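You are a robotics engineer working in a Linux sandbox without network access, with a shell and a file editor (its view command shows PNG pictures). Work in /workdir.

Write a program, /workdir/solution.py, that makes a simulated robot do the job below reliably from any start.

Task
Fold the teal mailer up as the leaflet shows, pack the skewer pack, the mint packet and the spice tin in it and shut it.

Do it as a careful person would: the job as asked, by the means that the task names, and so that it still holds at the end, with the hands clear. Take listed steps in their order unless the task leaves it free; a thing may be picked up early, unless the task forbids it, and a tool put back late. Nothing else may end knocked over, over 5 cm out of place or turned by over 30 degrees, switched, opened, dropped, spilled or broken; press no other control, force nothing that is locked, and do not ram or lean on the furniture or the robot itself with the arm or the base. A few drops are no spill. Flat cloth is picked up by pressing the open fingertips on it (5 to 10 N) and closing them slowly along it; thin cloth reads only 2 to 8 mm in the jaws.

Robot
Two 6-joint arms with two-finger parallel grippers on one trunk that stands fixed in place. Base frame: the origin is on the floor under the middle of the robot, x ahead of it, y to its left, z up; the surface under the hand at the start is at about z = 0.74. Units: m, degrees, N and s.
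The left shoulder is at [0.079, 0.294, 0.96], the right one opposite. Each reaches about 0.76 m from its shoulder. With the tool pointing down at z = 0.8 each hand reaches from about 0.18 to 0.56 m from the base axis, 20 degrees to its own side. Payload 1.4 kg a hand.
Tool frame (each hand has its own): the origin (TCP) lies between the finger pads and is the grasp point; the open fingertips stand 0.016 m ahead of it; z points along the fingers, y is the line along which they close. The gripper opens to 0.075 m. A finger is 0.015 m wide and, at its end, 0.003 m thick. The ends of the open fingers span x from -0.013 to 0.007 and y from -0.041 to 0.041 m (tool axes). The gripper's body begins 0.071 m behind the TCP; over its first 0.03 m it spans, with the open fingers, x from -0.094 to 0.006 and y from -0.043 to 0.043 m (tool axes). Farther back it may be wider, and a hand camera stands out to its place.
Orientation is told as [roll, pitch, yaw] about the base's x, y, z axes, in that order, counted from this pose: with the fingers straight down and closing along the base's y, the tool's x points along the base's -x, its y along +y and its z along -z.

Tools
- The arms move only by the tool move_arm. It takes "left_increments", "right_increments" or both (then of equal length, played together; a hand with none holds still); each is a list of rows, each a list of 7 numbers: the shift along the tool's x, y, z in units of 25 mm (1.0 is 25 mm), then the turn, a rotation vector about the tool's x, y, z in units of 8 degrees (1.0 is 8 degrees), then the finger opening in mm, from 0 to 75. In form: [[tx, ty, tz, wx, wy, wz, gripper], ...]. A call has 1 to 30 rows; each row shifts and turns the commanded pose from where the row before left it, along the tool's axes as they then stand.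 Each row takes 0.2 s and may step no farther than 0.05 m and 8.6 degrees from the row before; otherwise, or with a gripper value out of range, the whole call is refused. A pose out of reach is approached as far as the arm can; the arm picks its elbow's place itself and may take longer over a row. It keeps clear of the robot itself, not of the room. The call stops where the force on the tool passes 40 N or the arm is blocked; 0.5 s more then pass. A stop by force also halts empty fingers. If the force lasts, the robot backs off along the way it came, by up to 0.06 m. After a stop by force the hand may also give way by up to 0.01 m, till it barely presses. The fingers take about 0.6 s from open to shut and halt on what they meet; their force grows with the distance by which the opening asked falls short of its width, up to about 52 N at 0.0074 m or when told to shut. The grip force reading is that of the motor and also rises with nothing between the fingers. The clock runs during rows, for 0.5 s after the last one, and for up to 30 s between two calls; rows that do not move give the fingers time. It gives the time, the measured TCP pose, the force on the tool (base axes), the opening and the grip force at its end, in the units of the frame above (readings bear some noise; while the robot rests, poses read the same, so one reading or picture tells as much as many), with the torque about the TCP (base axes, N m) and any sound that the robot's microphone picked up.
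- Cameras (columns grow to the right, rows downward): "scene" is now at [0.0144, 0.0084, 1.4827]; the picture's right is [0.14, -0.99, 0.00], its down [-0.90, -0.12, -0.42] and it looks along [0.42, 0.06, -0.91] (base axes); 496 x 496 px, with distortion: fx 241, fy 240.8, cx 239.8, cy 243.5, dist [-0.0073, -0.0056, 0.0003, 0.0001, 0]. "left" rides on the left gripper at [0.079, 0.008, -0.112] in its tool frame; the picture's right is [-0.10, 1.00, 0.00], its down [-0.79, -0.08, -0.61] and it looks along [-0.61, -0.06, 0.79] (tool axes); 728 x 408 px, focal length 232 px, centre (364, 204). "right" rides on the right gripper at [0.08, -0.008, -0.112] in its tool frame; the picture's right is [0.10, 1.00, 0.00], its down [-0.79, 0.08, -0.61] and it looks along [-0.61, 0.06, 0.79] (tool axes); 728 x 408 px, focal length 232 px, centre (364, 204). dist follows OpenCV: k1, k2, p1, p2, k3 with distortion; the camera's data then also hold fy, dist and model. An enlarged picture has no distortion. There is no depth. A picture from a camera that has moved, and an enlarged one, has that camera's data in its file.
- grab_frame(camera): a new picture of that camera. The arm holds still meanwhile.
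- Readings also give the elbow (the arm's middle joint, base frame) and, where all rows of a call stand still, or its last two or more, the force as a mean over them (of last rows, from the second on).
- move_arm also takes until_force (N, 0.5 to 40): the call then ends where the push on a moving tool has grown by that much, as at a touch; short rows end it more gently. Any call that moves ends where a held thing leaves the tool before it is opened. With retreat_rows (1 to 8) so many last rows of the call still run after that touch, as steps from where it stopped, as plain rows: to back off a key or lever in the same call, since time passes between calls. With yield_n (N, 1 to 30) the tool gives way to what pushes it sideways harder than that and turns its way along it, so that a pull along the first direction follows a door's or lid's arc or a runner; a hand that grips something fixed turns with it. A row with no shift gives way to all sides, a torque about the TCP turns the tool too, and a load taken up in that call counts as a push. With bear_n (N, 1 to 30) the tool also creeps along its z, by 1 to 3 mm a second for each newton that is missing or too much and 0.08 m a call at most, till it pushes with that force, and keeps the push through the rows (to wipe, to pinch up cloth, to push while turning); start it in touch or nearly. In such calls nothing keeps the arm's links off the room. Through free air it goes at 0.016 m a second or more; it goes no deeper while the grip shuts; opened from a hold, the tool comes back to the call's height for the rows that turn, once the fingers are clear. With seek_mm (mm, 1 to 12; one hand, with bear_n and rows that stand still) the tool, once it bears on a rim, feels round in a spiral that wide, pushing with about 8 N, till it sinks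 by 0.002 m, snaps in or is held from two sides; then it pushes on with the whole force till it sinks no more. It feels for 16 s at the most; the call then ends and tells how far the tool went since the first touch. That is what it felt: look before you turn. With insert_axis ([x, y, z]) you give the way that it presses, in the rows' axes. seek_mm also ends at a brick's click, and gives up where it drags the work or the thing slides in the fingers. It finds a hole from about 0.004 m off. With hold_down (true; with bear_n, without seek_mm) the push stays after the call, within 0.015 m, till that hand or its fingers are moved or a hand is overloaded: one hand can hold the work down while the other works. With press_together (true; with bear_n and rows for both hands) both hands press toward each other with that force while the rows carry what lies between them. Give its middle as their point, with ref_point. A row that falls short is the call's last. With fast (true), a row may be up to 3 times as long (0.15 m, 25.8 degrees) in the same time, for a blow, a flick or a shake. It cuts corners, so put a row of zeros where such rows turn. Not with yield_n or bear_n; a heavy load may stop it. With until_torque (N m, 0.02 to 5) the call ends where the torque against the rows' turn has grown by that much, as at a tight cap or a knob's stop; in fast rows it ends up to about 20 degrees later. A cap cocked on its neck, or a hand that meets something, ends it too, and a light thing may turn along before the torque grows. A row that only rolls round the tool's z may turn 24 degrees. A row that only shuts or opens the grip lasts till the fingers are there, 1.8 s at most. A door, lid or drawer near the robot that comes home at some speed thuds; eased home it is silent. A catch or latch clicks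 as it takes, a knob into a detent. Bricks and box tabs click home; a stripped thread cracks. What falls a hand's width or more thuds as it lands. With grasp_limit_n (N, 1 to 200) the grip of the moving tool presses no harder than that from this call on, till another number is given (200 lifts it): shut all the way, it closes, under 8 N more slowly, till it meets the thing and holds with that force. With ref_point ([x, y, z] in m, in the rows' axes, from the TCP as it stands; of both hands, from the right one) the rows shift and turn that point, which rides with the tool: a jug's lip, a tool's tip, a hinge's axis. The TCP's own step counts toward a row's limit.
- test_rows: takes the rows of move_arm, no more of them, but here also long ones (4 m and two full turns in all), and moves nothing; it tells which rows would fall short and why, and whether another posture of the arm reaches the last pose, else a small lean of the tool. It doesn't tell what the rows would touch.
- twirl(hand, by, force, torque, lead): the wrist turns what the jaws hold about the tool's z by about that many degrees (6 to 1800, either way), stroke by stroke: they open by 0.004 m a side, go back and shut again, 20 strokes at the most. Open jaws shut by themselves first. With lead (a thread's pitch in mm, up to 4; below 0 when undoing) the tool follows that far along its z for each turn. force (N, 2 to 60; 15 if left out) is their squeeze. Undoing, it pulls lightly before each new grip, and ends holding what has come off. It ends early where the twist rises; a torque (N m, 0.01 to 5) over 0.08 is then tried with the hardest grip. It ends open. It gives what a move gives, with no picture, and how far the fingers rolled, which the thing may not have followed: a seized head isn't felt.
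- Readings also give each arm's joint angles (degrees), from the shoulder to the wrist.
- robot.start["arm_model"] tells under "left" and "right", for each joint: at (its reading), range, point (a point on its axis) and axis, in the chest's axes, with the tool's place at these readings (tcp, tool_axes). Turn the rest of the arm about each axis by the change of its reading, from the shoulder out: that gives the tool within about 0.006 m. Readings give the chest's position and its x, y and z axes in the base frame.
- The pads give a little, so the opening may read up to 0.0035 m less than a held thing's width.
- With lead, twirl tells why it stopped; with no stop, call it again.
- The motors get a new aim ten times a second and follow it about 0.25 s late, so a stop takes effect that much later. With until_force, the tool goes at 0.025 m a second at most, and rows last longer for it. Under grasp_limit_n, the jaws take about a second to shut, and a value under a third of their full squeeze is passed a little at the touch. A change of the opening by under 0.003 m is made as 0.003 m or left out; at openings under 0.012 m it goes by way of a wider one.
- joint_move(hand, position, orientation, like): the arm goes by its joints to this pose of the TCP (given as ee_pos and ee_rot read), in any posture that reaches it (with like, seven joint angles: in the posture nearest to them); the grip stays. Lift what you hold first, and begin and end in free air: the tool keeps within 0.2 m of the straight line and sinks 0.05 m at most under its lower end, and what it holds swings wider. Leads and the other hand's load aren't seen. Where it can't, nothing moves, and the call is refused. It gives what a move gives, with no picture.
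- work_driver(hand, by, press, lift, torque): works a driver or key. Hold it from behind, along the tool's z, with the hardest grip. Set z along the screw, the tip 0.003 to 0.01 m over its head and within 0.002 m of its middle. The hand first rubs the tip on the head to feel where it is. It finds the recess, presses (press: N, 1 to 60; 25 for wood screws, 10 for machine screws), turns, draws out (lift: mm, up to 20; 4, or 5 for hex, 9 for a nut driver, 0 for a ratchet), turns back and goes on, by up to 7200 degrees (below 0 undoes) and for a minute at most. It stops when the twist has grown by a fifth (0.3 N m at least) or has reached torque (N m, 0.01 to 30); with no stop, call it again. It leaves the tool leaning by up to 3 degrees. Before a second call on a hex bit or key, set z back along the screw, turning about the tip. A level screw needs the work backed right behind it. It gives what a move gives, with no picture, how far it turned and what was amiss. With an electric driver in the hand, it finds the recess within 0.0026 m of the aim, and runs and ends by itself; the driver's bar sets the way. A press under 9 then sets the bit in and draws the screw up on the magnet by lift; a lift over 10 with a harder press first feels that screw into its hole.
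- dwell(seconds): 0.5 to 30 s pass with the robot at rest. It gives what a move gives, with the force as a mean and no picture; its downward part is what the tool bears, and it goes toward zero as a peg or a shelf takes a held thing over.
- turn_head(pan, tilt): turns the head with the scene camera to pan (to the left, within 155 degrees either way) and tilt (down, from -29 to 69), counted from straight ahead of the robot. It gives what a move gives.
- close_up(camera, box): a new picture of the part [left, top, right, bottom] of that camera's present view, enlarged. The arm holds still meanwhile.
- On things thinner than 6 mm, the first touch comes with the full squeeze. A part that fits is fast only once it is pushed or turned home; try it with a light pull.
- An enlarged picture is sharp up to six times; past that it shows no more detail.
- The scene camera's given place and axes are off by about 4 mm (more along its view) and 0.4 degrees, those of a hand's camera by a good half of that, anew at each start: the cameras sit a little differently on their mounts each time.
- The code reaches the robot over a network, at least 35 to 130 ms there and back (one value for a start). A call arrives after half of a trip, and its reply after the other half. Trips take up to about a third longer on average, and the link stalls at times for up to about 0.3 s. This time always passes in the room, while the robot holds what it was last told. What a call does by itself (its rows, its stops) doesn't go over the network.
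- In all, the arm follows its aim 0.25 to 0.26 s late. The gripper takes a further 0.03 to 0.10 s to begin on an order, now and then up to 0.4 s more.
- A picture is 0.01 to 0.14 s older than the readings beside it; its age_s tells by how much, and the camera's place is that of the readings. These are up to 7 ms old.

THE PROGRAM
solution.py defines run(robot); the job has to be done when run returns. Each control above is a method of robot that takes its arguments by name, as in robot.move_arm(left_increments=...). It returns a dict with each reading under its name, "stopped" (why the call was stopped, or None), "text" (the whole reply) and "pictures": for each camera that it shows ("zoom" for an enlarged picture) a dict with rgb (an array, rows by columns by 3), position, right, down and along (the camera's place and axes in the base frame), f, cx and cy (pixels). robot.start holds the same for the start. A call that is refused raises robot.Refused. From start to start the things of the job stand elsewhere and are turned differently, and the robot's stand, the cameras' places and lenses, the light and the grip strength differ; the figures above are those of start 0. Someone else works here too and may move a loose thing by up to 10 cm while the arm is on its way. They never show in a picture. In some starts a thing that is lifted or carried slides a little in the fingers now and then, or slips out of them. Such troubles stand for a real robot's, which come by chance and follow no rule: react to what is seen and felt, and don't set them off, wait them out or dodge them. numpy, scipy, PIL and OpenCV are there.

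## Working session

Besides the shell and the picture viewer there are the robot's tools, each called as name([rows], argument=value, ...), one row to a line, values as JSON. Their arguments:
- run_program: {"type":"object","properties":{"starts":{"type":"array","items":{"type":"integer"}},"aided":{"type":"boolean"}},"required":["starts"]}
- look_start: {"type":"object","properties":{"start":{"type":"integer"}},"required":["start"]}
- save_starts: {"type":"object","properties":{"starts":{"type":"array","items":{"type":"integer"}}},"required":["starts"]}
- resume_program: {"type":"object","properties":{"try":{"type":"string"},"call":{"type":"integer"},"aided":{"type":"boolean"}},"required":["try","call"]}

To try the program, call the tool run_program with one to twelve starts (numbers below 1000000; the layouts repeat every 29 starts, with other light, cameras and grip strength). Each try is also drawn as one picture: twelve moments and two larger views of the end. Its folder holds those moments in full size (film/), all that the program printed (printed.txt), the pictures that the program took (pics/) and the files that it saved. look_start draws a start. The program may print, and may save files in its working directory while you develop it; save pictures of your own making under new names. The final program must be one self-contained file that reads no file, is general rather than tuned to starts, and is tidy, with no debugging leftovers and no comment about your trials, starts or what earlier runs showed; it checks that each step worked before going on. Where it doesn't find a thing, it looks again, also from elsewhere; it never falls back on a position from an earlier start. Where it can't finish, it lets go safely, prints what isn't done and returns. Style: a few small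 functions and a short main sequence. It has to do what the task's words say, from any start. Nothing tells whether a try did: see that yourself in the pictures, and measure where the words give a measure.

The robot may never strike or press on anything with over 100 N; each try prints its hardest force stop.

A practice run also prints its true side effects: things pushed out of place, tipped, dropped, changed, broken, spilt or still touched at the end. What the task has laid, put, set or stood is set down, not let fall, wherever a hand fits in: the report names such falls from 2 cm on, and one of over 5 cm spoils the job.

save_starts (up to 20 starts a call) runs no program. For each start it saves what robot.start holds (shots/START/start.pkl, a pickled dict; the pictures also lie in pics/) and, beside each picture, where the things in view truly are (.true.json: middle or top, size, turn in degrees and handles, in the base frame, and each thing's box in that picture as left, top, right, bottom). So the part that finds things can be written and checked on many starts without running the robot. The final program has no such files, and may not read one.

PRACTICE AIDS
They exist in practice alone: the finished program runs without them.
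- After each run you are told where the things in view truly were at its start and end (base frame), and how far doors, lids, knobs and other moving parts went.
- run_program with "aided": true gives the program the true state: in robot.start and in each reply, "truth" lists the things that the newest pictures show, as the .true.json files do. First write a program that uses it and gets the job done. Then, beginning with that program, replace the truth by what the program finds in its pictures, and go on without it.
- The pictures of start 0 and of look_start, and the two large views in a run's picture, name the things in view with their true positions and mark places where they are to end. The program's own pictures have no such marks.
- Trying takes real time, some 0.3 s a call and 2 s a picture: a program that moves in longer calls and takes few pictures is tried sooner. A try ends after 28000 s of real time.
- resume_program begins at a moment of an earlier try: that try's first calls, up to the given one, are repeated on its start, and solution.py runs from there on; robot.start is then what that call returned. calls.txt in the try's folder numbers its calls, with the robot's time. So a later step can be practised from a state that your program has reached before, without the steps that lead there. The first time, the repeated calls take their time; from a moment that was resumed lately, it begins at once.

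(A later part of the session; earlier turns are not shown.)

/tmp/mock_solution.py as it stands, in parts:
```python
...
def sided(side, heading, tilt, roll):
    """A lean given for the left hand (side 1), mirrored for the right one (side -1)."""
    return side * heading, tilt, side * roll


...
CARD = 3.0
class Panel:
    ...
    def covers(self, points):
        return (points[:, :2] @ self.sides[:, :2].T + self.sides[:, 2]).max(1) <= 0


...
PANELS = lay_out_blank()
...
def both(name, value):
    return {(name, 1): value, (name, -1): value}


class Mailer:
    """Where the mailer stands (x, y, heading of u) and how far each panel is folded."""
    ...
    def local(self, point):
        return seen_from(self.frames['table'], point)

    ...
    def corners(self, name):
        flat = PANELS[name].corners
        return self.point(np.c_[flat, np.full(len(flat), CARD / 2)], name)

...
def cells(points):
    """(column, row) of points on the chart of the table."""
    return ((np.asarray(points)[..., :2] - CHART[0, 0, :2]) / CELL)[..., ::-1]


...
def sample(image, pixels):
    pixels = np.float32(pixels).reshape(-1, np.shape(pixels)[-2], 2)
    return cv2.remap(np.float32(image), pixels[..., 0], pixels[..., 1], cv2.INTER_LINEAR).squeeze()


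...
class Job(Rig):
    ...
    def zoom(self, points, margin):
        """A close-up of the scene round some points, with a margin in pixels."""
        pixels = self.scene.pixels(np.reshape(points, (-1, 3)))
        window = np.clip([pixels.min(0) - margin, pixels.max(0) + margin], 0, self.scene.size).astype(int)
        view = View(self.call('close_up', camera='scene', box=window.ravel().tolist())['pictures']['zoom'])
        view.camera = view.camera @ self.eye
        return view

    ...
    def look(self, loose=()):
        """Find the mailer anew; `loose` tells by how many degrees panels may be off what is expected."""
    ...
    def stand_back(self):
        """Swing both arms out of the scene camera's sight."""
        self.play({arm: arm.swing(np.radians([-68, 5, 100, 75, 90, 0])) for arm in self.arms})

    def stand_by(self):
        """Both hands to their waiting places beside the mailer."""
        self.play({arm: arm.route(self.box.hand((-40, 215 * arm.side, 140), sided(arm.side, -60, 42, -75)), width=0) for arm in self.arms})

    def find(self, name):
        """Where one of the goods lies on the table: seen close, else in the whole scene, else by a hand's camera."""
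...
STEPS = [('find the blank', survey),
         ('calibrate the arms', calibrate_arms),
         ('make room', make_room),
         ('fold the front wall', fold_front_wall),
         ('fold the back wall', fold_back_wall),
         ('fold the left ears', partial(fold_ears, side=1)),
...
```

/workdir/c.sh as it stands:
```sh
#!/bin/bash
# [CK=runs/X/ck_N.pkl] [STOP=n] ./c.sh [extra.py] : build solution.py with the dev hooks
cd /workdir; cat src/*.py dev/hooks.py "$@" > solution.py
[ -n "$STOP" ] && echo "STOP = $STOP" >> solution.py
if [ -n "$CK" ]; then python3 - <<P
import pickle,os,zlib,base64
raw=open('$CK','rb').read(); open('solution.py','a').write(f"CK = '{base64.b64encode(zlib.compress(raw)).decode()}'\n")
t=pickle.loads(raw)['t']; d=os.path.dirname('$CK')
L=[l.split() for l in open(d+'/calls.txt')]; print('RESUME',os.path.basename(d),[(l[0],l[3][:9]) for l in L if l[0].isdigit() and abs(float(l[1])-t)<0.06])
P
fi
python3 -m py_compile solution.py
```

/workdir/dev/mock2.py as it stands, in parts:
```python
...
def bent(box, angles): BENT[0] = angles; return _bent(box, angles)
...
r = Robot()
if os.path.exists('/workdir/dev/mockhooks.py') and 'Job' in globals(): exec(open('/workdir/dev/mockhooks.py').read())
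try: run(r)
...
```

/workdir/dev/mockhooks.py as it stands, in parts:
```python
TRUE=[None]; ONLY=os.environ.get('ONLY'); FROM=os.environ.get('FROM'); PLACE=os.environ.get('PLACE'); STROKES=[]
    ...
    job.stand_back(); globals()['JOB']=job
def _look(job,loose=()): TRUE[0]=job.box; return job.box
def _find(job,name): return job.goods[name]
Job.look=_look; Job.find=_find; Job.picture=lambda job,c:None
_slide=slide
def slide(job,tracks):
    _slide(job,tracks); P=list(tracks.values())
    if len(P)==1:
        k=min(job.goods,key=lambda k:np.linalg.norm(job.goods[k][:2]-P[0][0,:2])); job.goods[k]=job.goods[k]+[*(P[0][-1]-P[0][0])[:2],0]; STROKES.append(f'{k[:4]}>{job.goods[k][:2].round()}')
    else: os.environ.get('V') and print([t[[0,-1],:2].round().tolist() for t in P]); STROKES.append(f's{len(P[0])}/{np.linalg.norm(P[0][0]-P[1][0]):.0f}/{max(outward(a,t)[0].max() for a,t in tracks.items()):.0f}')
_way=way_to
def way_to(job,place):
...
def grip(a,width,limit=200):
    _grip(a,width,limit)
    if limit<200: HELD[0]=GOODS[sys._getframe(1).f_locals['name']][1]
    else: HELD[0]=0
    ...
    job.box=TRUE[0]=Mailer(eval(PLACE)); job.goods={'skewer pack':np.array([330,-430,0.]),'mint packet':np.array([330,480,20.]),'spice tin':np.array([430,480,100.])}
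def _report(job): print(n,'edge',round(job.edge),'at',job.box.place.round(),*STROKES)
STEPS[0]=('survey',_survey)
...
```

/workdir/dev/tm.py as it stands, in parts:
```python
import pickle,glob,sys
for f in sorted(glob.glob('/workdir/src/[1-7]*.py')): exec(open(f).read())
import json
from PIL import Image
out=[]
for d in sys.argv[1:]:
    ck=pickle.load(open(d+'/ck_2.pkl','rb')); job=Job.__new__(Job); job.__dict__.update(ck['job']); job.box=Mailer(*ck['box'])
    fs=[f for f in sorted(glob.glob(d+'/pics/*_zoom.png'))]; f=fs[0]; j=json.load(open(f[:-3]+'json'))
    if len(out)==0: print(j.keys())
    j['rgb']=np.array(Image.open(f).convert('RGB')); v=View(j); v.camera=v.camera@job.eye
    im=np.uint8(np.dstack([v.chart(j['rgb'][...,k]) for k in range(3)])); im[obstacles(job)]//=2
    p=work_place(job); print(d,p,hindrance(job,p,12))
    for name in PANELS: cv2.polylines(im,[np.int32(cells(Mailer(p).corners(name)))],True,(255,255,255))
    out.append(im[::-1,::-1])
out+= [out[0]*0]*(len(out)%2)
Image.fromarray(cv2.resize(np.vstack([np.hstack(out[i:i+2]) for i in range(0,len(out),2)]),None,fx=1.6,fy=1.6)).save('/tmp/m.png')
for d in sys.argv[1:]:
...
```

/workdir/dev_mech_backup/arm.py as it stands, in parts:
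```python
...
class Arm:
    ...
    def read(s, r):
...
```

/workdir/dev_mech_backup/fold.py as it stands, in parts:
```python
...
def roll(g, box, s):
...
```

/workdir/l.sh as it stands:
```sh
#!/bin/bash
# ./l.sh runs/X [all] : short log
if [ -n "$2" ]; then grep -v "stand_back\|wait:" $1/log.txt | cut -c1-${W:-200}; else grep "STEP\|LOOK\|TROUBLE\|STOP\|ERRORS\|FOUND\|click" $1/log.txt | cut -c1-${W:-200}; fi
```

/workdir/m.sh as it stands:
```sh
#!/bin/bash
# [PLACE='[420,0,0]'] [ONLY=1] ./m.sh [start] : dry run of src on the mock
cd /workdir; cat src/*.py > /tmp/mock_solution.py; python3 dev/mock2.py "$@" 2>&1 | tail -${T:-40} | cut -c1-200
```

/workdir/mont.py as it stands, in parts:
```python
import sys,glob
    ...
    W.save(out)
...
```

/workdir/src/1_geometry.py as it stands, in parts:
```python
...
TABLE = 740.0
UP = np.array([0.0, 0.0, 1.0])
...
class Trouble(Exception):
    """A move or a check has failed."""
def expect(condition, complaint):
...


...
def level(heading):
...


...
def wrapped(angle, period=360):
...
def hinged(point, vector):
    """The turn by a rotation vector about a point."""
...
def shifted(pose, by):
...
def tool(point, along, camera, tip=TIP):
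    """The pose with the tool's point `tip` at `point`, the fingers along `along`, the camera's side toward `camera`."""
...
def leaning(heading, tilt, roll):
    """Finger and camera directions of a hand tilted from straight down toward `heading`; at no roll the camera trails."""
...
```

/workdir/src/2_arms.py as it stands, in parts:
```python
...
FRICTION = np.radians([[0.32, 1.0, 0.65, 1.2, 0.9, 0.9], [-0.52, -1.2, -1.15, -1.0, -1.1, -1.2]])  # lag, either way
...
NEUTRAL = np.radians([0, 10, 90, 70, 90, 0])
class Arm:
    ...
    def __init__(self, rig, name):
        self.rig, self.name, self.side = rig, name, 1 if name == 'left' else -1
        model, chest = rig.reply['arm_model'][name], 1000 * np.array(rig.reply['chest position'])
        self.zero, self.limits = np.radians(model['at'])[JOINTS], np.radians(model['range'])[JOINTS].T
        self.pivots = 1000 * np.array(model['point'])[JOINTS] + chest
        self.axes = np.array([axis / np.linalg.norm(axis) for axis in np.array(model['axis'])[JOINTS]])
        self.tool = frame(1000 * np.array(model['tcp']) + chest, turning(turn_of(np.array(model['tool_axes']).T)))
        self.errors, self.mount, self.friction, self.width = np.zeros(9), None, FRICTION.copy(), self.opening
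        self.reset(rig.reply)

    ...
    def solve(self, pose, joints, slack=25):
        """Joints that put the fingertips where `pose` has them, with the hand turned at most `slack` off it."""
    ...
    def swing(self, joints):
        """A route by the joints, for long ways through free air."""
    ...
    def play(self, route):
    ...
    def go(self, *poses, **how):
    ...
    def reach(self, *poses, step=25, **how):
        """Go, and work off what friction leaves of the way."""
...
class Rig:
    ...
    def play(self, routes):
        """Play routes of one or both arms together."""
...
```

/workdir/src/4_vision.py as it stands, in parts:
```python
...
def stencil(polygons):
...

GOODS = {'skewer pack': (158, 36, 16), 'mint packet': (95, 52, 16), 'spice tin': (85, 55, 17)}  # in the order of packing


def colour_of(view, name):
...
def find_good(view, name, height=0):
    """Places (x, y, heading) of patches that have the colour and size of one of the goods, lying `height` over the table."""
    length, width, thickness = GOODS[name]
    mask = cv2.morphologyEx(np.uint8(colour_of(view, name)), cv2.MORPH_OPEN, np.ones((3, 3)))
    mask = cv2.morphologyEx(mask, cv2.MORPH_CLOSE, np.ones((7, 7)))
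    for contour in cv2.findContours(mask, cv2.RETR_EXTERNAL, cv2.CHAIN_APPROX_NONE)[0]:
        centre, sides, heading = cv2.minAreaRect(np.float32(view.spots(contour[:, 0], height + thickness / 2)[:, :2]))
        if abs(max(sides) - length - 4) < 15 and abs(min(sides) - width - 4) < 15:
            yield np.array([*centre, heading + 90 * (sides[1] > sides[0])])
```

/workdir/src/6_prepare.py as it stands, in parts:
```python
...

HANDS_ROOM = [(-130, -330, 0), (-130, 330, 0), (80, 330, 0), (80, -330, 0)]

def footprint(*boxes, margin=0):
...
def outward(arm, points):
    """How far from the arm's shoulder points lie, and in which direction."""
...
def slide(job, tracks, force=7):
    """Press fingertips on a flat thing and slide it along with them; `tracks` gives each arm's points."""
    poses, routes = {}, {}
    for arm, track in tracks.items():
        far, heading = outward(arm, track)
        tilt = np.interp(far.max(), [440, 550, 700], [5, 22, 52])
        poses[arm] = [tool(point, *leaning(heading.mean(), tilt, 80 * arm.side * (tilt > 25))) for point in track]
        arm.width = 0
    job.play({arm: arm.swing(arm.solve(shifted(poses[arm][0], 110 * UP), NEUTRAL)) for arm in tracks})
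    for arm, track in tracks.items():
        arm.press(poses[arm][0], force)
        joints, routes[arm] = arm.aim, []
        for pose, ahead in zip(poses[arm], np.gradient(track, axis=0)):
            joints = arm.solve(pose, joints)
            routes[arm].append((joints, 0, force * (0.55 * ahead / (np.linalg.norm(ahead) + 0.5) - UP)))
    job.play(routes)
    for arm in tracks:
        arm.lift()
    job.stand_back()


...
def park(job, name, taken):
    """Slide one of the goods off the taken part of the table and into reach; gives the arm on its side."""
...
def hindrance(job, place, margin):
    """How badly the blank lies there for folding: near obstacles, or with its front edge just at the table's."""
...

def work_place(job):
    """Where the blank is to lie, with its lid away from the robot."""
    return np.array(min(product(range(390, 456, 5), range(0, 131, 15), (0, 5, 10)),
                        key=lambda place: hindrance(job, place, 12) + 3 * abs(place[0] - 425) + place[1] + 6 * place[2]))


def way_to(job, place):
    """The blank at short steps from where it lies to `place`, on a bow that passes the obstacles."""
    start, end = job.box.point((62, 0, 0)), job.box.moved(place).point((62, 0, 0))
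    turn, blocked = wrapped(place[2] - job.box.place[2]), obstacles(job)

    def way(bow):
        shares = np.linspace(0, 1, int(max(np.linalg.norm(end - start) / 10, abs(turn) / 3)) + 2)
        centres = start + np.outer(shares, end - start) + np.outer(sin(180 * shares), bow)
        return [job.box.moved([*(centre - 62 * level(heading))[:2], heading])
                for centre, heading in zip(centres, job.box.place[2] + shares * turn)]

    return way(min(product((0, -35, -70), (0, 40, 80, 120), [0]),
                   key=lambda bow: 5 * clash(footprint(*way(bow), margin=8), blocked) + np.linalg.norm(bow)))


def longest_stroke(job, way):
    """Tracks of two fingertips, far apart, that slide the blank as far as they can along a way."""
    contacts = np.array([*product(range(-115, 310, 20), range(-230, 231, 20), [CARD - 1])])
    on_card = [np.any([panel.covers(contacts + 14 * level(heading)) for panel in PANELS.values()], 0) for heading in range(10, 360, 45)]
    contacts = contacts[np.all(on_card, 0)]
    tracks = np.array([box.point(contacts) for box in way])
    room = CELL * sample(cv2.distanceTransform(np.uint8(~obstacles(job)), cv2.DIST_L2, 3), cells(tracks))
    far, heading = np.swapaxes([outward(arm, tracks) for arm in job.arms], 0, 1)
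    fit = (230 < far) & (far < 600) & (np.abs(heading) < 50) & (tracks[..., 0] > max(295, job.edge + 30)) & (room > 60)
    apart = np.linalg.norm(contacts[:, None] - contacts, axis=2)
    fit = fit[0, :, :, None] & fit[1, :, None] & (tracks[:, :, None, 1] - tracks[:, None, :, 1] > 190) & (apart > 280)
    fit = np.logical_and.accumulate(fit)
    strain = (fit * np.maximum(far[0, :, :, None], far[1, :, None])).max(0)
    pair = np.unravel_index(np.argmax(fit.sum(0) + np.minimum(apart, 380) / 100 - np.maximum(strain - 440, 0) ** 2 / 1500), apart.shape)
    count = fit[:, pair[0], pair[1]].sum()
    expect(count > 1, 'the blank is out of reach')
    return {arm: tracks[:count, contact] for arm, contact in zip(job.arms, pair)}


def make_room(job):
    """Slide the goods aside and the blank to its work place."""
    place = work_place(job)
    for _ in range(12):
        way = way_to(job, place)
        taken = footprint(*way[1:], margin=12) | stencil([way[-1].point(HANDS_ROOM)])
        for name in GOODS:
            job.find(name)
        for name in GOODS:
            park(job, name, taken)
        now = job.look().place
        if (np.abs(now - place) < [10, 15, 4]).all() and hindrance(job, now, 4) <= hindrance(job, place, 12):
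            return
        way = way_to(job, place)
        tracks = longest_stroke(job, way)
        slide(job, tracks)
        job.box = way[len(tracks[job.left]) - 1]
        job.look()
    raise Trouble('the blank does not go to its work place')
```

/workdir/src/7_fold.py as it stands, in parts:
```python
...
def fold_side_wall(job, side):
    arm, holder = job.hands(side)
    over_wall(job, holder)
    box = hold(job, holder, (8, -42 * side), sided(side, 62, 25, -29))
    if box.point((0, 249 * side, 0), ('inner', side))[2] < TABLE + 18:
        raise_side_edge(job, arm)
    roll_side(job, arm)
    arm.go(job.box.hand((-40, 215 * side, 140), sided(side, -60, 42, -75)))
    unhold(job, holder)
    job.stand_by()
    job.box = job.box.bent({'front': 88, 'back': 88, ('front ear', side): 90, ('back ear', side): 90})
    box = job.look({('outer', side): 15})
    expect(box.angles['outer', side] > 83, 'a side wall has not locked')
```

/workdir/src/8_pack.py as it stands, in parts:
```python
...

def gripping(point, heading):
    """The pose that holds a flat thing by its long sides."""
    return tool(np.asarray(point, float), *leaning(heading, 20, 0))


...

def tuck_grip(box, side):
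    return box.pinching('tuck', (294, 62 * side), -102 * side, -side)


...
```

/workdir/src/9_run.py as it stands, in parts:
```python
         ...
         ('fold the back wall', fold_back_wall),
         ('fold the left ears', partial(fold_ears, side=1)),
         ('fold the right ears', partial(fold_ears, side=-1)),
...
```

```bash
cd /workdir
python3 - <<'E'
s=open('src/8_pack.py').read()
a=s.index('def gripping'); b=s.index('def tuck_grip')
s=s[:a]+'''def gripping(point, heading, cant=0):
    """The pose that holds a flat thing by its long sides, canted about its length."""
    point = np.asarray(point, float)
    return hinged(point, np.radians(cant) * level(heading)) @ tool(point, *leaning(heading, 20, 0))


def bed_of(name):
    """The height in the mailer of what one of the goods is laid on."""
    return CARD + sum(GOODS[other][2] for other in list(GOODS)[:list(GOODS).index(name)])


def over_bed(job, arm, name, u, v, height):
    """The grip on one of the goods over the mailer, canted so that the wrist clears the lid."""
    return gripping(job.box.point((u, v, bed_of(name) + 5 + height)), job.box.place[2] - 81 * arm.side, 8 * arm.side)


def take(arm, name, pose, width):
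    arm.reach(shifted(pose, 22 * UP), width=width)
    arm.reach(pose, step=6)
    arm.grip(0, 20)
    arm.fetched = pose
    expect(abs(arm.opening - GOODS[name][1]) < 5, f'the fingers missed the {name}')


def set_down(job, arm, name):
    above = 96 - bed_of(name)
    arm.reach(over_bed(job, arm, name, 0, 0, 10), step=10)
    expect(abs(arm.opening - GOODS[name][1]) < 5, f'the {name} has slipped')
    arm.go(over_bed(job, arm, name, 0, 0, -1), push=-UP, step=3)
    arm.fetched = None
    arm.grip(GOODS[name][1] + 9)
    arm.go(over_bed(job, arm, name, 0, 0, above), over_bed(job, arm, name, -15, 230 * arm.side, above + 20), step=25)
    job.stand_back()


def lies_in_box(job, name):
    """The (u, v) at which one of the goods lies in the mailer, or None."""
    box = job.look()
    for place in find_good(job.zoom(box.corners('base'), 12), name, bed_of(name)):
        spot = box.local([*place[:2], TABLE])[:2]
        if (np.abs(spot) < [45, 70]).all():
            return spot


def fetch(job, name):
    """Carry one of the goods low over the table, then over a side wall into the mailer."""
    arm = park(job, name, stencil([job.box.point([(-150, -180, 0), (-150, 180, 0), (150, 180, 0), (150, -180, 0)])]))
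    place, above = job.goods[name], 96 - bed_of(name)
    natural = outward(arm, place)[1] - 15 * arm.side
    start = np.array([*place[:2], TABLE + 5, natural + wrapped(place[2] - natural, 180)])
    end = np.array([*job.box.point((-15, 225 * arm.side, 42)), job.box.place[2] - 81 * arm.side])
    pick, arm.width = gripping(start[:3], start[3]), 75
    arm.play(arm.swing(arm.solve(shifted(pick, 80 * UP), NEUTRAL)))
    take(arm, name, pick, 75)
    arm.go(*(gripping(row[:3], row[3]) for row in np.linspace(start + [0, 0, 34, 0], end, 4)), step=25, turn=6)
    expect(abs(arm.opening - GOODS[name][1]) < 5, f'the {name} has slipped')
    job.look()
    arm.go(*(over_bed(job, arm, name, u, v * arm.side, above) for u, v in ((-15, 205), (-8, 60), (0, 0))), step=25, turn=6)
    set_down(job, arm, name)


def pack(job, name):
    """Lay one of the goods lengthwise in the middle of the mailer, on those before it."""
    job.stand_back()
    if lies_in_box(job, name) is None:
        fetch(job, name)
    length, width, _ = GOODS[name]
    for _ in range(3):
        spot, arm = lies_in_box(job, name), job.left
        expect(spot is not None, f'the {name} is not in the mailer')
        if abs(spot[0]) < 12 and abs(spot[1]) < min(84 - length / 2, 20):
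            job.goods.pop(name, None)
            return
        arm.width = width + 16
        arm.play(arm.swing(arm.solve(over_bed(job, arm, name, -15, 230, 110), NEUTRAL)))
        arm.go(over_bed(job, arm, name, *spot, 96 - bed_of(name)))
        take(arm, name, over_bed(job, arm, name, *spot, 1), arm.width)
        set_down(job, arm, name)
    raise Trouble(f'the {name} does not lie in the middle')


'''+s[b:]
open('src/8_pack.py','w').write(s)

s=open('src/2_arms.py').read()
s=s.replace("""        self.errors, self.mount, self.friction, self.width = np.zeros(9), None, FRICTION.copy(), self.opening
""","""        self.errors, self.friction, self.width = np.zeros(9), FRICTION.copy(), self.opening
        self.mount, self.fetched = None, None  # the camera's pose on the hand; where the thing in the hand was taken
""")
open('src/2_arms.py','w').write(s)

s=open('src/4_vision.py').read()
a=s.index("    for contour in cv2.findContours")
s=s[:a]+'''    for contour in sorted(cv2.findContours(mask, cv2.RETR_EXTERNAL, cv2.CHAIN_APPROX_NONE)[0], key=cv2.contourArea, reverse=True):
        spots = view.spots(contour[:, 0], height + thickness / 2)[:, :2]
        centre, sides, heading = cv2.minAreaRect(np.float32(spots))
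        least = (25, 20) if spots[:, 0].min() < HIDDEN else (length - 11, width - 11)
        if least[0] < max(sides) < length + 19 and least[1] < min(sides) < width + 19:
            yield np.array([*centre, heading + 90 * (sides[1] > sides[0])])
'''
s=s.replace("# in the order of packing\n","# in the order of packing\nHIDDEN = 215  # nearer than this, the robot's own body may hide part of a thing\n")
open('src/4_vision.py','w').write(s)

s=open('src/6_prepare.py').read()
s=s.replace("80 * arm.side * (tilt > 25)","80 * arm.side * (tilt > 25 or len(tracks) == 1)")
a=s.index("def work_place"); b=s.index("def way_to")
s=s[:a]+'''def flat_place(job):
    """Where the flat blank is to lie, with its lid away from the robot."""
    def cost(place):
        x, y, heading = place
        return hindrance(job, place, 12) + 3 * abs(x - HOME[0] + y / 4) + y + 8 * abs(heading - y / 16)

    return np.array(min(product(range(385, 441, 5), range(0, 131, 10), range(0, 11, 2)), key=cost))


'''+s[b:]
s=s.replace("HANDS_ROOM = ","HOME = np.array([425.0, 0.0, 0.0])  # where both hands work best on the mailer\nHANDS_ROOM = ")
s=s.replace("""    on_card = [np.any([panel.covers(contacts + 14 * level(heading)) for panel in PANELS.values()], 0) for heading in range(10, 360, 45)]
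    contacts = contacts[np.all(on_card, 0)]
""","""    lying = [name for name in PANELS if way[0].corners(name)[:, 2].max() < TABLE + 14]
    on_card = [np.any([PANELS[name].covers(contacts + 14 * level(heading)) for name in lying], 0) for heading in range(10, 360, 45)]
    standing = [way[0].local(way[0].corners(name))[:, :2] for name in PANELS if name not in lying]
    contacts = contacts[np.all(on_card, 0) & (cKDTree(np.vstack([[1e3, 0], *standing])).query(contacts[:, :2])[0] > 75)]
""")
a=s.index("def make_room")
s=s[:a]+'''def bring(job, place, good_enough):
    """Slide the goods aside and the mailer to a place."""
    for _ in range(12):
        way = way_to(job, place)
        taken = footprint(*way[1:], margin=12) | stencil([box.point(HANDS_ROOM) for box in (way[-1], Mailer(HOME))])
        for name in list(job.goods):
            job.find(name)
        for name in list(job.goods):
            park(job, name, taken)
        if good_enough(job.look().place):
            return
        way = way_to(job, place)
        tracks = longest_stroke(job, way)
        slide(job, tracks)
        job.box = way[int(0.8 * len(tracks[job.left]))]
        job.look()
    raise Trouble('the mailer does not go to its place')


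def make_room(job):
    place = flat_place(job)
    for name in GOODS:
        job.find(name)
    bring(job, place, lambda now: (np.abs(now - place) < [10, 15, 3]).all() and hindrance(job, now, 4) <= hindrance(job, place, 12))


def centre(job):
    job.stand_back()
    bring(job, HOME, lambda now: (np.abs(now - HOME) < [14, 20, 4]).all())
'''
open('src/6_prepare.py','w').write(s)
s=open('src/9_run.py').read()
s=s.replace("""         ('fold the left ears',""","""         ('centre the mailer', centre),
         ('fold the left ears',""")
open('src/9_run.py','w').write(s)
s=open('dev/tm.py').read().replace('work_place','flat_place'); open('dev/tm.py','w').write(s)
s=open('dev/mockhooks.py').read()
s=s.replace("def _look(job,loose=()): TRUE[0]=job.box; return job.box","""def _look(job,loose=()):
    if END[0] is not None: job.box=END[0]; END[0]=None
    TRUE[0]=job.box; return job.box
END=[None]; _ls=longest_stroke
def longest_stroke(job,way):
    t=_ls(job,way); END[0]=way[len(t[job.left])-1]; return t
INBOX={}
def lies_in_box(job,name):
    INBOX[name]=INBOX.get(name,-1)+1
    return [None,np.array([3,9.]),np.zeros(2)][INBOX[name]]""")
open('dev/mockhooks.py','w').write(s)
E
PLACE='[400,90,6]' ./m.sh 0
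```

```text
0 edge 204 at [400.  90.   6.]
The mailer is folded, packed and shut.
fold_front_wall leaned 9 right[ 27.  87.  28.  85.  25. -48.] at 1072,1074
hold hit front 4 right body 80 at 1008
fold_back_wall leaned 7 left[ -18.   42.  162.  -54.    5. -115.] at 1106,1108
slide hit ('wing', 1) 0 left body 12 at 875,877
slide hit lid 1 left l3 0 at 875,877
slide hit tuck 0 left body 0 at 877
push_flap arms 12 cam-body at 1126,1127
roll_side arms 3 l3-l3 at 1218
roll_side FOREARM CMD 35  at 1218
roll_side hit ('front ear', 1) 0 left body 90 at 1219,1221,1224,1225
roll_side hit ('top', 1) 2 left body 90 at 1219,1224,1225
roll_side hit ('outer', 1) 3 left body 90 at 1224,1225
roll_side hit ('inner', 1) 4 left body 90 at 1225
hold hit tuck 4 left l3 0 at 1008
raise_side_edge hit tuck 4 left l3 0 at 1189,1190,1192,1193,1194,1196,1197
roll_side hit tuck 4 left l3 0 at 1213,1214,1215,1218,1219,1221,1224,1225,1226
roll_side hit ('top', -1) 2 right body 90 at 1219,1224,1225
roll_side hit ('outer', -1) 3 right body 90 at 1224,1225
roll_side hit ('inner', -1) 4 right body 90 at 1225
fold_side_wall hit tuck 4 left l3 0 at 1237
unhold hit tuck 4 left l3 0 at 1018
set_down hit tuck 5 right l3 0 at 1275
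take hit tuck 2 left l3 0 at 1264,1265
set_down hit tuck 4 left l3 0 at 1273
fold_tuck leaned 5 right[  12.   38.  142.  -85.   23. -109.] at 1348,1350
mock ok 721 s
```

```bash
cd /workdir && python3 - <<'E'
s=open('src/6_prepare.py').read()
s=s.replace("""    standing = [way[0].local(way[0].corners(name))[:, :2] for name in PANELS if name not in lying]
""","""    standing = [way[0].local(np.linspace(*np.roll([way[0].corners(name)] * 2, 1, 1), 3)) for name in PANELS if name not in lying]
""")
open('/tmp/x.py','w').write(s)
s=open('src/6_prepare.py').read()
a=s.index("def longest_stroke"); b=s.index("    tracks = np.array([box.point(contacts)")
s=s[:a]+'''def free_card(box):
    """Points well inside the panels that lie flat, and well away from those that stand."""
    lying = [box.corners(name) for name in PANELS if box.corners(name)[:, 2].max() < TABLE + 14]
    standing = [box.corners(name) for name in PANELS if box.corners(name)[:, 2].max() >= TABLE + 14]
    free = cv2.erode(stencil(lying), np.ones((9, 9))) > cv2.dilate(stencil(standing), np.ones((33, 33)))
    points = np.array([*product(range(-115, 310, 20), range(-230, 231, 20), [CARD - 1])])
    return points[sample(free, cells(box.point(points))) > 0.5]


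def longest_stroke(job, way):
    """Tracks of two fingertips, far apart, that slide the mailer as far as they can along a way."""
    contacts = free_card(way[0])
'''+s[b:]
open('src/6_prepare.py','w').write(s)
E
PLACE='[400,90,6]' STEPS='[3,4,5]' ./m.sh 0 | grep -v "^fold_"
cat > /tmp/sw.sh <<'E'
#!/bin/bash
d=/tmp/sw_$1; mkdir -p $d; IFS=, read u v h t r <<< "$1"
cat /workdir/src/*.py | sed "s/(8, -42 \* side), sided(side, 62, 25, -29)/($u, -$v * side), sided(side, $h, $t, $r)/" > $d/s.py
sed "s#/tmp/mock_solution.py#$d/s.py#" /workdir/dev/mock2.py > $d/m.py
echo "$1:" $(PLACE='[425,0,0]' STEPS='[9,10]' STATE=ears OMP_NUM_THREADS=1 python3 $d/m.py 0 2>&1 | grep -v "edge 2\|^The\|^mock\|body 90 at 12[12]" | sed 's/ at .*//; s/roll_side/R/' | grep -v "^raise_side_edge hit\|^unhold\|^fold_side_wall hit\|^R hit tuck" | tr '\n' ';')
E
chmod +x /tmp/sw.sh; python3 - <<'E'
s=open('/workdir/dev/mockhooks.py').read()
s=s.replace("def _report","""    if os.environ.get('STATE'): job.box=TRUE[0]=job.box.bent({'front':84,'back':85,**both('front ear',90),**both('back ear',90),('wing',1):12}); job.stand_by()
def _report""")
open('/workdir/dev/mockhooks.py','w').write(s)
E
echo 8,42,62,25,-29 8,50,62,25,-29 8,42,62,30,-29 8,42,55,28,-29 8,42,55,28,-20 8,42,68,28,-35 0,45,55,30,-25 0,42,62,30,-29 | tr ' ' '\n' | xargs -P2 -n1 /tmp/sw.sh
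```

```text
0 edge 204 at [400.  90.   6.]
The mailer is folded, packed and shut.
hold hit front 4 right body 80 at 1013
slide hit ('wing', 1) 0 left body 12 at 875,877
slide hit lid 1 left l3 0 at 875,877
slide hit tuck 0 left body 0 at 877
mock ok 178 s
8,42,62,25,-29: R arms 3 l3-l3;R FOREARM CMD 35 ;R hit ('inner', 1) 4 left body 90;hold hit tuck 4 left l3 0;R hit ('inner', -1) 4 right body 90;
8,50,62,25,-29: R arms 9 l3-l3;R FOREARM CMD 40 ;R hit ('inner', 1) 4 left body 90;hold hit tuck 3 left l3 0;R hit ('inner', -1) 4 right body 90;
8,42,55,28,-29: R arms 1 l3-l3;R hit ('inner', 1) 4 left body 90;R hit ('inner', -1) 4 right body 90;
8,42,62,30,-29: R arms 9 l3-l3;R hit ('inner', 1) 4 left body 90;R hit ('inner', -1) 4 right body 90;
8,42,55,28,-20: R arms 4 l3-l3;R FOREARM CMD 45 ;R hit ('inner', 1) 4 left body 90;R hit ('inner', -1) 4 right body 90;
8,42,68,28,-35: R arms 10 l3-l3;hold hit ('inner', 1) 2 left body 90;R hit ('inner', -1) 4 right body 90;
0,45,55,30,-25: hold hit front 0 left body 88;R hit front 1 left body 88;R arms 2 l3-l3;R hit ('inner', 1) 4 left body 90;R hit ('inner', -1) 4 right body 90;
0,42,62,30,-29: hold hit front 1 left body 88;R hit front 1 left body 88;R arms 3 l3-l3;R hit ('inner', 1) 4 left body 90;R hit ('inner', -1) 4 right body 90;
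```

```bash
cd /workdir && sed -i 's/(8, -42 \* side), sided(side, 62, 25, -29)/(8, -44 * side), sided(side, 62, 30, -29)/' src/7_fold.py; V=1 PLACE='[400,90,6]' STEPS='[3,4,5]' ./m.sh 0 | grep -v "^fold_"; sed -n '875p;877p' /tmp/mock_solution.py
```

```text
0 edge 204 at [400.  90.   6.]
[[[341.0, 315.0], [390.0, 230.0]], [[389.0, -142.0], [390.0, -230.0]]]
The mailer is folded, packed and shut.
hold hit front 4 right body 80 at 1013
slide hit ('wing', 1) 0 left body 12 at 875,877
slide hit lid 1 left l3 0 at 875,877
slide hit tuck 0 left body 0 at 877
mock ok 178 s
    job.play(routes)
        arm.lift()
```

```bash
cd /workdir; ./c.sh
```

```text
(no output)
```

run_program(starts=[0,12], aided=true)

```text
start 0: the program ran to its end; ended at 503 s after 343 calls; force stops 0; side effects: none; picture: runs/069_start0/film.png
truly, at the start (base frame, m): teal mailer middle [0.424, 0.016, 0.741], turned -90.0 degrees; skewer pack middle [0.3, -0.295, 0.748], turned -112.0 degrees; teal mailer inside top [0.428, 0.016, 0.743], turned -90.0 degrees; mint packet middle [0.284, 0.262, 0.748], turned -157.0 degrees; spice tin middle [0.228, 0.411, 0.748], turned -64.0 degrees; teal mailer left front ear middle [0.329, 0.144, 0.741], turned to -0.0 degrees (shut 90.0, open 0.0); teal mailer front wall middle [0.327, 0.017, 0.741], turned to 0.0 degrees (shut 90.0, open 0.0); teal mailer right front ear middle [0.327, -0.111, 0.741], turned to -0.0 degrees (shut 90.0, open 0.0); teal mailer left wall top middle [0.425, 0.194, 0.741], turned to 0.0 degrees (shut 90.0, open 0.0); teal mailer left inner wall middle [0.425, 0.232, 0.741], turned to 0.0 degrees (shut 90.0, open 0.0); teal mailer left outer wall middle [0.425, 0.155, 0.741], turned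 to 0.0 degrees (shut 90.0, open 0.0); teal mailer right outer wall middle [0.423, -0.123, 0.741], turned to 0.0 degrees (shut 90.0, open 0.0); teal mailer right wall top middle [0.423, -0.162, 0.741], turned to 0.0 degrees (shut 90.0, open 0.0); teal mailer left back ear middle [0.52, 0.143, 0.741], turned to 0.0 degrees (shut 90.0, open 0.0); teal mailer right inner wall middle [0.422, -0.2, 0.741], turned to 0.0 degrees (shut 90.0, open 0.0); teal mailer right back ear middle [0.519, -0.112, 0.741], turned to 0.0 degrees (shut 90.0, open 0.0)
truly, at the end (base frame, m): teal mailer middle [0.447, -0.015, 0.741], turned -100.0 degrees; skewer pack middle [0.31, -0.428, 0.748], turned -113.0 degrees; teal mailer inside top [0.451, -0.016, 0.743], turned -100.0 degrees; mint packet middle [0.384, 0.407, 0.748], turned -156.0 degrees; spice tin middle [0.256, 0.4, 0.748], turned -66.0 degrees; linen caddy middle [0.405, 0.785, 0.76], turned -90.0 degrees
truly, parts that move: teal mailer left front ear turns from 90 (shut) to 0 (open) degrees: -0 at the start, -6.3 to 35 on the way, 17.4 at the end; teal mailer front wall turns from 90 (shut) to 0 (open) degrees: 0 at the start, 0 to 139 on the way, 73.7 at the end; teal mailer right front ear turns from 90 (shut) to 0 (open) degrees: -0 at the start, -6.3 to 141.7 on the way, 83.7 at the end; teal mailer left wall top turns from 90 (shut) to 0 (open) degrees: 0 at the start, 0 to 1 on the way, 0.9 at the end; teal mailer left inner wall turns from 90 (shut) to 0 (open) degrees: 0 at the start, 0 to 0.1 on the way, 0 at the end; teal mailer left outer wall turns from 90 (shut) to 0 (open) degrees: 0 at the start, -1 to 2 on the way, 0 at the end; teal mailer right outer wall turns from 90 (shut) to 0 (open) degrees: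 0 at the start, 0 to 1.9 on the way, 0 at the end; teal mailer right wall top turns from 90 (shut) to 0 (open) degrees: 0 at the start, -0.1 to 0.1 on the way, -0 at the end
the walls lean out
Not done: square the walls up, lock the left wall, lock the right wall, pack the skewer pack, pack the mint packet, pack the spice tin, fold the tuck flap, fold the left wing, fold the right wing, shut the lid

start 12: the program crashed; ended at 457 s after 335 calls; force stops 0; side effects: kit box is still touched; picture: runs/069_start12/film.png
truly, at the start (base frame, m): teal mailer middle [0.276, 0.117, 0.741], turned -91.0 degrees; skewer pack middle [0.376, -0.327, 0.748], turned -115.0 degrees; teal mailer inside top [0.28, 0.117, 0.743], turned -91.0 degrees; mint packet middle [0.438, 0.386, 0.748], turned 128.0 degrees; spice tin middle [0.227, 0.463, 0.748], turned 122.0 degrees; teal mailer right outer wall middle [0.274, -0.022, 0.741], turned to 0.0 degrees (shut 90.0, open 0.0); teal mailer right front ear middle [0.178, -0.009, 0.741], turned to -0.0 degrees (shut 90.0, open 0.0); teal mailer right wall top middle [0.273, -0.061, 0.741], turned to 0.0 degrees (shut 90.0, open 0.0); teal mailer front wall middle [0.179, 0.119, 0.741], turned to 0.0 degrees (shut 90.0, open 0.0); teal mailer right back ear middle [0.37, -0.012, 0.741], turned to 0.0 degrees (shut 90.0, open 0.0); teal mailer back wall middle [0.373, 0.115, 0.741], turned to -0.0 degrees (shut 90.0, open 0.0); teal mailer right inner wall middle [0.273, -0.099, 0.741], turned to 0.0 degrees (shut 90.0, open 0.0); teal mailer left inner wall middle [0.28, 0.333, 0.741], turned to 0.0 degrees (shut 90.0, open 0.0); teal mailer left wall top middle [0.279, 0.295, 0.741], turned to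 0.0 degrees (shut 90.0, open 0.0); teal mailer right lid wing middle [0.467, -0.005, 0.741], turned to 0.0 degrees (shut 90.0, open 0.0); teal mailer left outer wall middle [0.278, 0.256, 0.741], turned to 0.0 degrees (shut 90.0, open 0.0)
truly, at the end (base frame, m): teal mailer middle [0.429, 0.008, 0.741], turned -87.0 degrees; skewer pack middle [0.374, -0.427, 0.748], turned -116.0 degrees; teal mailer inside top [0.433, 0.008, 0.743], turned -87.0 degrees; mint packet middle [0.485, 0.441, 0.748], turned 128.0 degrees; spice tin middle [0.327, 0.485, 0.748], turned 142.0 degrees; teal mailer left front ear middle [0.354, 0.132, 0.775], turned to 1.3 degrees (shut 90.0, open 0.0); teal mailer back wall middle [0.508, 0.012, 0.773], turned to 61.2 degrees (shut 90.0, open 0.0); teal mailer front wall middle [0.36, 0.005, 0.776], turned to 77.2 degrees (shut 90.0, open 0.0); teal mailer left outer wall middle [0.422, 0.147, 0.742], turned to 0.0 degrees (shut 90.0, open 0.0); teal mailer left wall top middle [0.42, 0.186, 0.742], turned to -0.1 degrees (shut 90.0, open 0.0); teal mailer right outer wall middle [0.437, -0.131, 0.742], turned to 0.0 degrees (shut 90.0, open 0.0); teal mailer left inner wall middle [0.418, 0.224, 0.742], turned to 0.1 degrees (shut 90.0, open 0.0); teal mailer right back ear middle [0.517, -0.115, 0.77], turned to -6.6 degrees (shut 90.0, open 0.0); teal mailer left back ear middle [0.478, 0.11, 0.785], turned to 92.4 degrees (shut 90.0, open 0.0); teal mailer right front ear middle [0.367, -0.123, 0.775], turned to -0.2 degrees (shut 90.0, open 0.0); teal mailer lid middle [0.554, 0.015, 0.856], turned to -0.4 degrees (shut 90.0, open 0.0)
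truly, parts that move: teal mailer right outer wall turns from 90 (shut) to 0 (open) degrees: 0 at the start, 0 to 1.9 on the way, 0 at the end; teal mailer right front ear turns from 90 (shut) to 0 (open) degrees: -0 at the start, -0.3 to 0.1 on the way, -0.2 at the end; teal mailer right wall top turns from 90 (shut) to 0 (open) degrees: 0 at the start, -0.4 to 0.1 on the way, -0.1 at the end; teal mailer front wall turns from 90 (shut) to 0 (open) degrees: 0 at the start, -0.3 to 133.9 on the way, 77.2 at the end; teal mailer right back ear turns from 90 (shut) to 0 (open) degrees: 0 at the start, -19.8 to 0.1 on the way, -6.6 at the end; teal mailer back wall turns from 90 (shut) to 0 (open) degrees: -0 at the start, -0 to 145 on the way, 61.2 at the end; teal mailer right inner wall turns from 90 (shut) to 0 (open) degrees: 0 at the start, 0 to 0.4 on the way, 0.1 at the end; teal mailer left inner wall turns from 90 (shut) to 0 (open) degrees: 0 at the start, 0 to 0.1 on the way, 0.1 at the end
arm stopped: left hand out of reach, approached as far as the arm can
Traceback (most recent call last):
  File "solution.py", line 1431, in carry_out
    step(job)
    ~~~~^^^^^
  File "solution.py", line 1150, in fold_ears
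    push_flap(job, arm, (ear, side), point, keys)
    ~~~~~~~~~^^^^^^^^^^^^^^^^^^^^^^^^^^^^^^^^^^^^
  File "solution.py", line 1130, in push_flap
    arm.reach(aim(*keys[0])[0])
    ~~~~~~~~~^^^^^^^^^^^^^^^^^^
  File "solution.py", line 258, in reach
    self.play(self.stay())
    ~~~~~~~~~^^^^^^^^^^^^^
  File "solution.py", line 240, in play
    self.rig.play({self: route})
    ~~~~~~~~~~~~~^^^^^^^^^^^^^^^
  File "solution.py", line 352, in play
    expect('left the tool' in stop, f'the arm stopped: {stop}')
    ~~~~~~^^^^^^^^^^^^^^^^^^^^^^^^^^^^^^^^^^^^^^^^^^^^^^^^^^^^^
  File "solution.py", line 1506, in expect
    _expect(c, what)
    ~~~~~~~^^^^^^^^^
  File "solution.py", line 29, in expect
    raise Trouble(complaint)
<run_path>.Trouble: the arm stopped: left hand out of reach, approached as far as the arm can

During handling of the above exception, another exception occurred:

Traceback (most recent call last):
  File "solution.py", line 1445, in run
    if not carry_out(job, step):
           ~~~~~~~~~^^^^^^^^^^^
  File "solution.py", line 1517, in carry_out
    ok = _carry(job, step)
  File "solution.py", line 1435, in carry_out
    retreat(job)
    ~~~~~~~^^^^^
  File "solution.py", line 1424, in retreat
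    arm.go(drawn_back(arm.goal, 50), shifted(drawn_back(arm.goal, 50), 50 * UP), step=20)
    ~~~~~~^^^^^^^^^^^^^^^^^^^^^^^^^^^^^^^^^^^^^^^^^^^^^^^^^^^^^^^^^^^^^^^^^^^^^^^^^^^^^^^
  File "solution.py", line 243, in go
    self.play(self.route(*poses, **how))
    ~~~~~~~~~^^^^^^^^^^^^^^^^^^^^^^^^^^^
  File "solution.py", line 240, in play
    self.rig.play({self: route})
    ~~~~~~~~~~~~~^^^^^^^^^^^^^^^
  File "solution.py", line 352, in play
    expect('left the tool' in stop, f'the arm stopped: {stop}')
    ~~~~~~^^^^^^^^^^^^^^^^^^^^^^^^^^^^^^^^^^^^^^^^^^^^^^^^^^^^^
  File "solution.py", line 1506, in expect
    _expect(c, what)
    ~~~~~~~^^^^^^^^^
  File "solution.py", line 29, in expect
    raise Trouble(complaint)
<run_path>.Trouble: the arm stopped: left hand out of reach, approached as far as the arm can
```

```bash
cd /workdir; ./l.sh runs/069_start0 | grep -v "FOUND" | sed -n '6,$p' | cut -c1-180; ./l.sh runs/069_start12 | grep -v FOUND | sed -n '6,$p' | cut -c1-180
```

```text
ERRORS [-0.1 -0.9  0.2 -4.1  0.3 -1.3] [-12.8  -4.7  -3.3] [ 0.1 -0.7  0.5 -1.1  1.5  2. ] [ 0.3  1.8 -2.9] edge 204.0
63 STEP 2 make room
138 LOOK bring:981<make_room:995 [428.7  14.7  -0.4] d5,-1,0  | 
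138 STEP 3 fold the front wall
151 LOOK hold:1014<fold_front_wall:1055 [428.8  14.6  -0.4] d5,-1,0  | 
189 LOOK expect_bent:767<raise_front_edge:1049 [433.9  13.1   0.4] d6,-1,-1 base=10 back=10 | 
226 LOOK expect_bent:767<fold_front_wall:1081 [430.    3.4  -0.1] d4,-2,0 base=15 front=93(79) back=14 | 
226 STEP 4 fold the back wall
239 LOOK hold:1014<fold_back_wall:1090 [429.5   3.2   0. ] d5,-2,0 front=93(79) back=14 | 
283 LOOK fold_back_wall:1116 [430.4  -1.    6.4] d5,-1,-1 front=93(78) back=79 lW=11 rBE=-3 | 
283 STEP 5 centre the mailer
292 LOOK bring:981<centre:1000 [430.2  -0.9   6.4] d5,-1,-1 front=93(78) back=79 lW=11 | 
317 LOOK bring:987<centre:1000 [428.1  -2.    2. ] d6,-1,0 front=93(78) back=77 lW=11 rBE=-3 | 
317 LOOK bring:981<centre:1000 [427.9  -2.    2. ] d6,-1,0 front=93(78) back=77 lW=11 rBE=-3 | 
317 STEP 6 fold the left ears
334 LOOK hold:1014<fold_ears:1147 [427.9  -2.1   2. ] d6,-1,0 front=94(78) back=76 lW=11 rBE=-3 | 
395 LOOK fold_ears:1153 [452.1 -16.1  -9.6] d5,-1,0 front=101(82) back=66 lFE=99(18) lBE=90 lW=11 rBE=-4(-1) | 
395 STEP 7 fold the right ears
409 LOOK hold:1014<fold_ears:1147 [452.3 -16.2  -9.6] d5,-1,0 front=101(82) back=66 lFE=99(18) lBE=90 lW=12 rBE=-4(-1) | 
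471 LOOK fold_ears:1153 [452.8 -16.1  -9.7] d6,-1,0 front=106(74) back=59 lFE=98(17) lBE=90 lW=12 rFE=91(84) rBE=94 | 
471 STEP 8 square the walls up
492 LOOK expect_bent:767<square_up:1172 [453.1 -15.2  -9.7] d6,0,0 front=91(74) back=73(58) lFE=98(17) lBE=89 lW=12 rFE=92(84) rBE=95 | 
TROUBLE the walls lean out square_up:1173
ERRORS [ 0.1 -1.1  0.6  2.5  0.1 -2.1] [ 8.4 -6.8 -6.1] [ 0.2 -0.5  0.9 -2.3  2.   3. ] [-10.6  -2.7   2.2] edge 196.0
65 STEP 2 make room
135 LOOK bring:981<make_room:995 [273.5 110.6  -1.1] d-3,-6,0  | 
164 LOOK bring:987<make_room:995 [398.6  61.7   5.1] d-3,-6,0  | 
164 LOOK bring:981<make_room:995 [398.5  61.6   5.1] d-4,-6,0  | 
191 LOOK bring:987<make_room:995 [422.3  55.1   8.8] d-4,-6,0  | 
191 LOOK bring:981<make_room:995 [422.3  54.9   8.8] d-4,-6,0  | 
218 LOOK bring:987<make_room:995 [430.7  52.4   9.7] d-3,-7,0  | 
218 LOOK bring:981<make_room:995 [430.8  52.4   9.7] d-3,-7,0  | 
218 STEP 3 fold the front wall
231 LOOK hold:1014<fold_front_wall:1055 [430.8  52.4   9.7] d-3,-7,0  | 
268 LOOK expect_bent:767<raise_front_edge:1049 [434.6  52.2  10.2] d-3,-6,-1 base=10 back=9 | 
305 LOOK expect_bent:767<fold_front_wall:1081 [432.4  38.3   9.1] d-4,-7,0 base=14 front=93(79) back=13 | 
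305 STEP 4 fold the back wall
319 LOOK hold:1014<fold_back_wall:1090 [431.7  38.6   9.1] d-2,-6,0 front=93(79) back=13 | 
364 LOOK fold_back_wall:1116 [433.2  31.3  16. ] d-3,-6,0 front=93(78) back=83 lBE=-8 lW=9 rBE=-8 | 
364 STEP 5 centre the mailer
372 LOOK bring:981<centre:1000 [433.3  31.1  15.9] d-3,-6,0 front=93(78) back=83 lBE=-8 lW=9 rBE=-8 | 
400 LOOK bring:987<centre:1000 [426.2   1.6   2.9] d-3,-6,0 front=94(78) back=72(83) lBE=-8 lW=8 rBE=-9 | 
400 LOOK bring:981<centre:1000 [425.9   1.7   2.9] d-3,-6,0 front=94(78) back=72(83) lBE=-8 lW=7 rBE=-9 | 
400 STEP 6 fold the left ears
417 LOOK hold:1014<fold_ears:1147 [425.6   1.9   2.9] d-3,-6,0 front=95(77) back=71 lBE=-8 lW=7 rBE=-9 | 
TROUBLE the arm stopped: left hand out of reach, approached as far as the arm can reach:258<push_flap:1130
TROUBLE the arm stopped: left hand out of reach, approached as far as the arm can retreat:1424
```

```bash
cd /workdir && cat dev/t1.py | head -30; grep -n "close_up" runs/069_start0/calls.txt | awk '$2>180' | tr '\n' ';'; ls runs/069_start0/pics/*.png | tail -22 | xargs -n1 basename | tr '\n' ' '
```

```text
import pickle,time,glob,sys
for f in sorted(glob.glob('/workdir/src/[1-4]*.py')): exec(open(f).read())
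np.set_printoptions(precision=1,suppress=True,linewidth=200)
def overlay(view,pic,box):
    im=cv2.resize(pic['rgb'][...,::-1],None,fx=2,fy=2); eye=view.camera[:3,3]
    for u,v in view.edges*2+.5: im[int(round(v))%im.shape[0],int(round(u))%im.shape[1]]=(0,255,255)
    for u,v in view.pixels(box.rims(eye)[box.rims_in_sight(eye)])*2+.5:
        if abs(u)<9999 and abs(v)<9999: cv2.circle(im,(int(round(u)),int(round(v))),1,(0,0,255),-1)
    return im
def true_place(d):
    T={t['name']:t for t in d['wide']['truth']}; m=T['teal mailer']; H=[]
    for r in [d['wide'],d['start']]+[p[2] for p in d['pics']]: T.update({t['name']:t for t in r['truth']})
    v=np.subtract(T['teal mailer left inner wall']['handles'][0],T['teal mailer right inner wall']['handles'][0])
    return np.array([1000*m['centre'][0],1000*m['centre'][1],wrapped(bearing(v)-90)]),T
class R: pass
if __name__=='__main__':
  ims=[]
  for n in (0,6,23):
    d=pickle.load(open(f'/workdir/runs/065_start{n}/data.pkl','rb')); tp,T=true_place(d); t0=time.time()
    pic=d['wide']['pictures']['zoom']; v=View(pic); box=find_mailer(v,Mailer([450,80,0]),{},range(0,360,6)); print(n,tp,'wide',box.place-tp,round(explained(v,box)),len(v.edges),round(time.time()-t0,1))
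    pic=d['zooms'][0]['pictures']['zoom']; v=View(pic); box=find_mailer(v,box,{}); print('  zoom',box.place-tp,round(explained(v,box)),len(v.edges),round(time.time()-t0,1))
    if n in (0,14): ims.append(overlay(v,pic,box))
    r=R(); r.start=d['start']; rig=Rig(r); shots=[]
    for name,reply,p in d['pics']:
        rig.reply=reply; arm=getattr(rig,name); shots.append((arm,arm.joints,View(p['pictures'][name])))
    b2=calibrate(rig,box,shots); print('  cal',b2.place-tp,np.degrees(rig.left.offsets),np.degrees(rig.right.offsets),round(time.time()-t0,1))
    print('  ',[f'{explained(v,box)/len(v.edges):.2f}' for _,_,v in shots])
  cv2.imwrite('/tmp/m.png',np.hstack(ims))
134:134 189.2 s close_up;154:154 226.1 s close_up;164:164 239.3 s close_up;193:193 283.5 s close_up;196:196 292.1 s close_up;197:197 292.2 s close_up;198:198 292.2 s close_up;199:199 292.3 s close_up;200:200 292.5 s close_up;201:201 292.6 s close_up;202:202 292.8 s close_up;220:220 317.4 s close_up;221:221 317.8 s close_up;222:222 317.8 s close_up;223:223 317.9 s close_up;224:224 318.0 s close_up;225:225 318.1 s close_up;226:226 318.3 s close_up;227:227 318.4 s close_up;237:237 334.1 s close_up;275:275 395.3 s close_up;285:285 409.4 s close_up;324:324 471.4 s close_up;336:336 491.9 s close_up;195_zoom.png 227_zoom.png 231_zoom.png 232_zoom.png 233_zoom.png 234_zoom.png 235_zoom.png 236_zoom.png 237_zoom.png 256_zoom.png 257_zoom.png 258_zoom.png 259_zoom.png 260_zoom.png 261_zoom.png 262_zoom.png 263_zoom.png 274_zoom.png 315_zoom.png 326_zoom.png 367_zoom.png 380_zoom.png 
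```

```bash
cd /workdir && ls runs/069_start0/pics/*.png | tail -26 | head -4 | xargs -n1 basename | tr '\n' ' '; python3 mont.py 3 560 $(ls runs/069_start0/pics/*.png | tail -23 | head -1) runs/069_start0/pics/{227,274,315,367,380}_zoom.png
```

```text
127_zoom.png 137_zoom.png 161_zoom.png 184_zoom.png 
```

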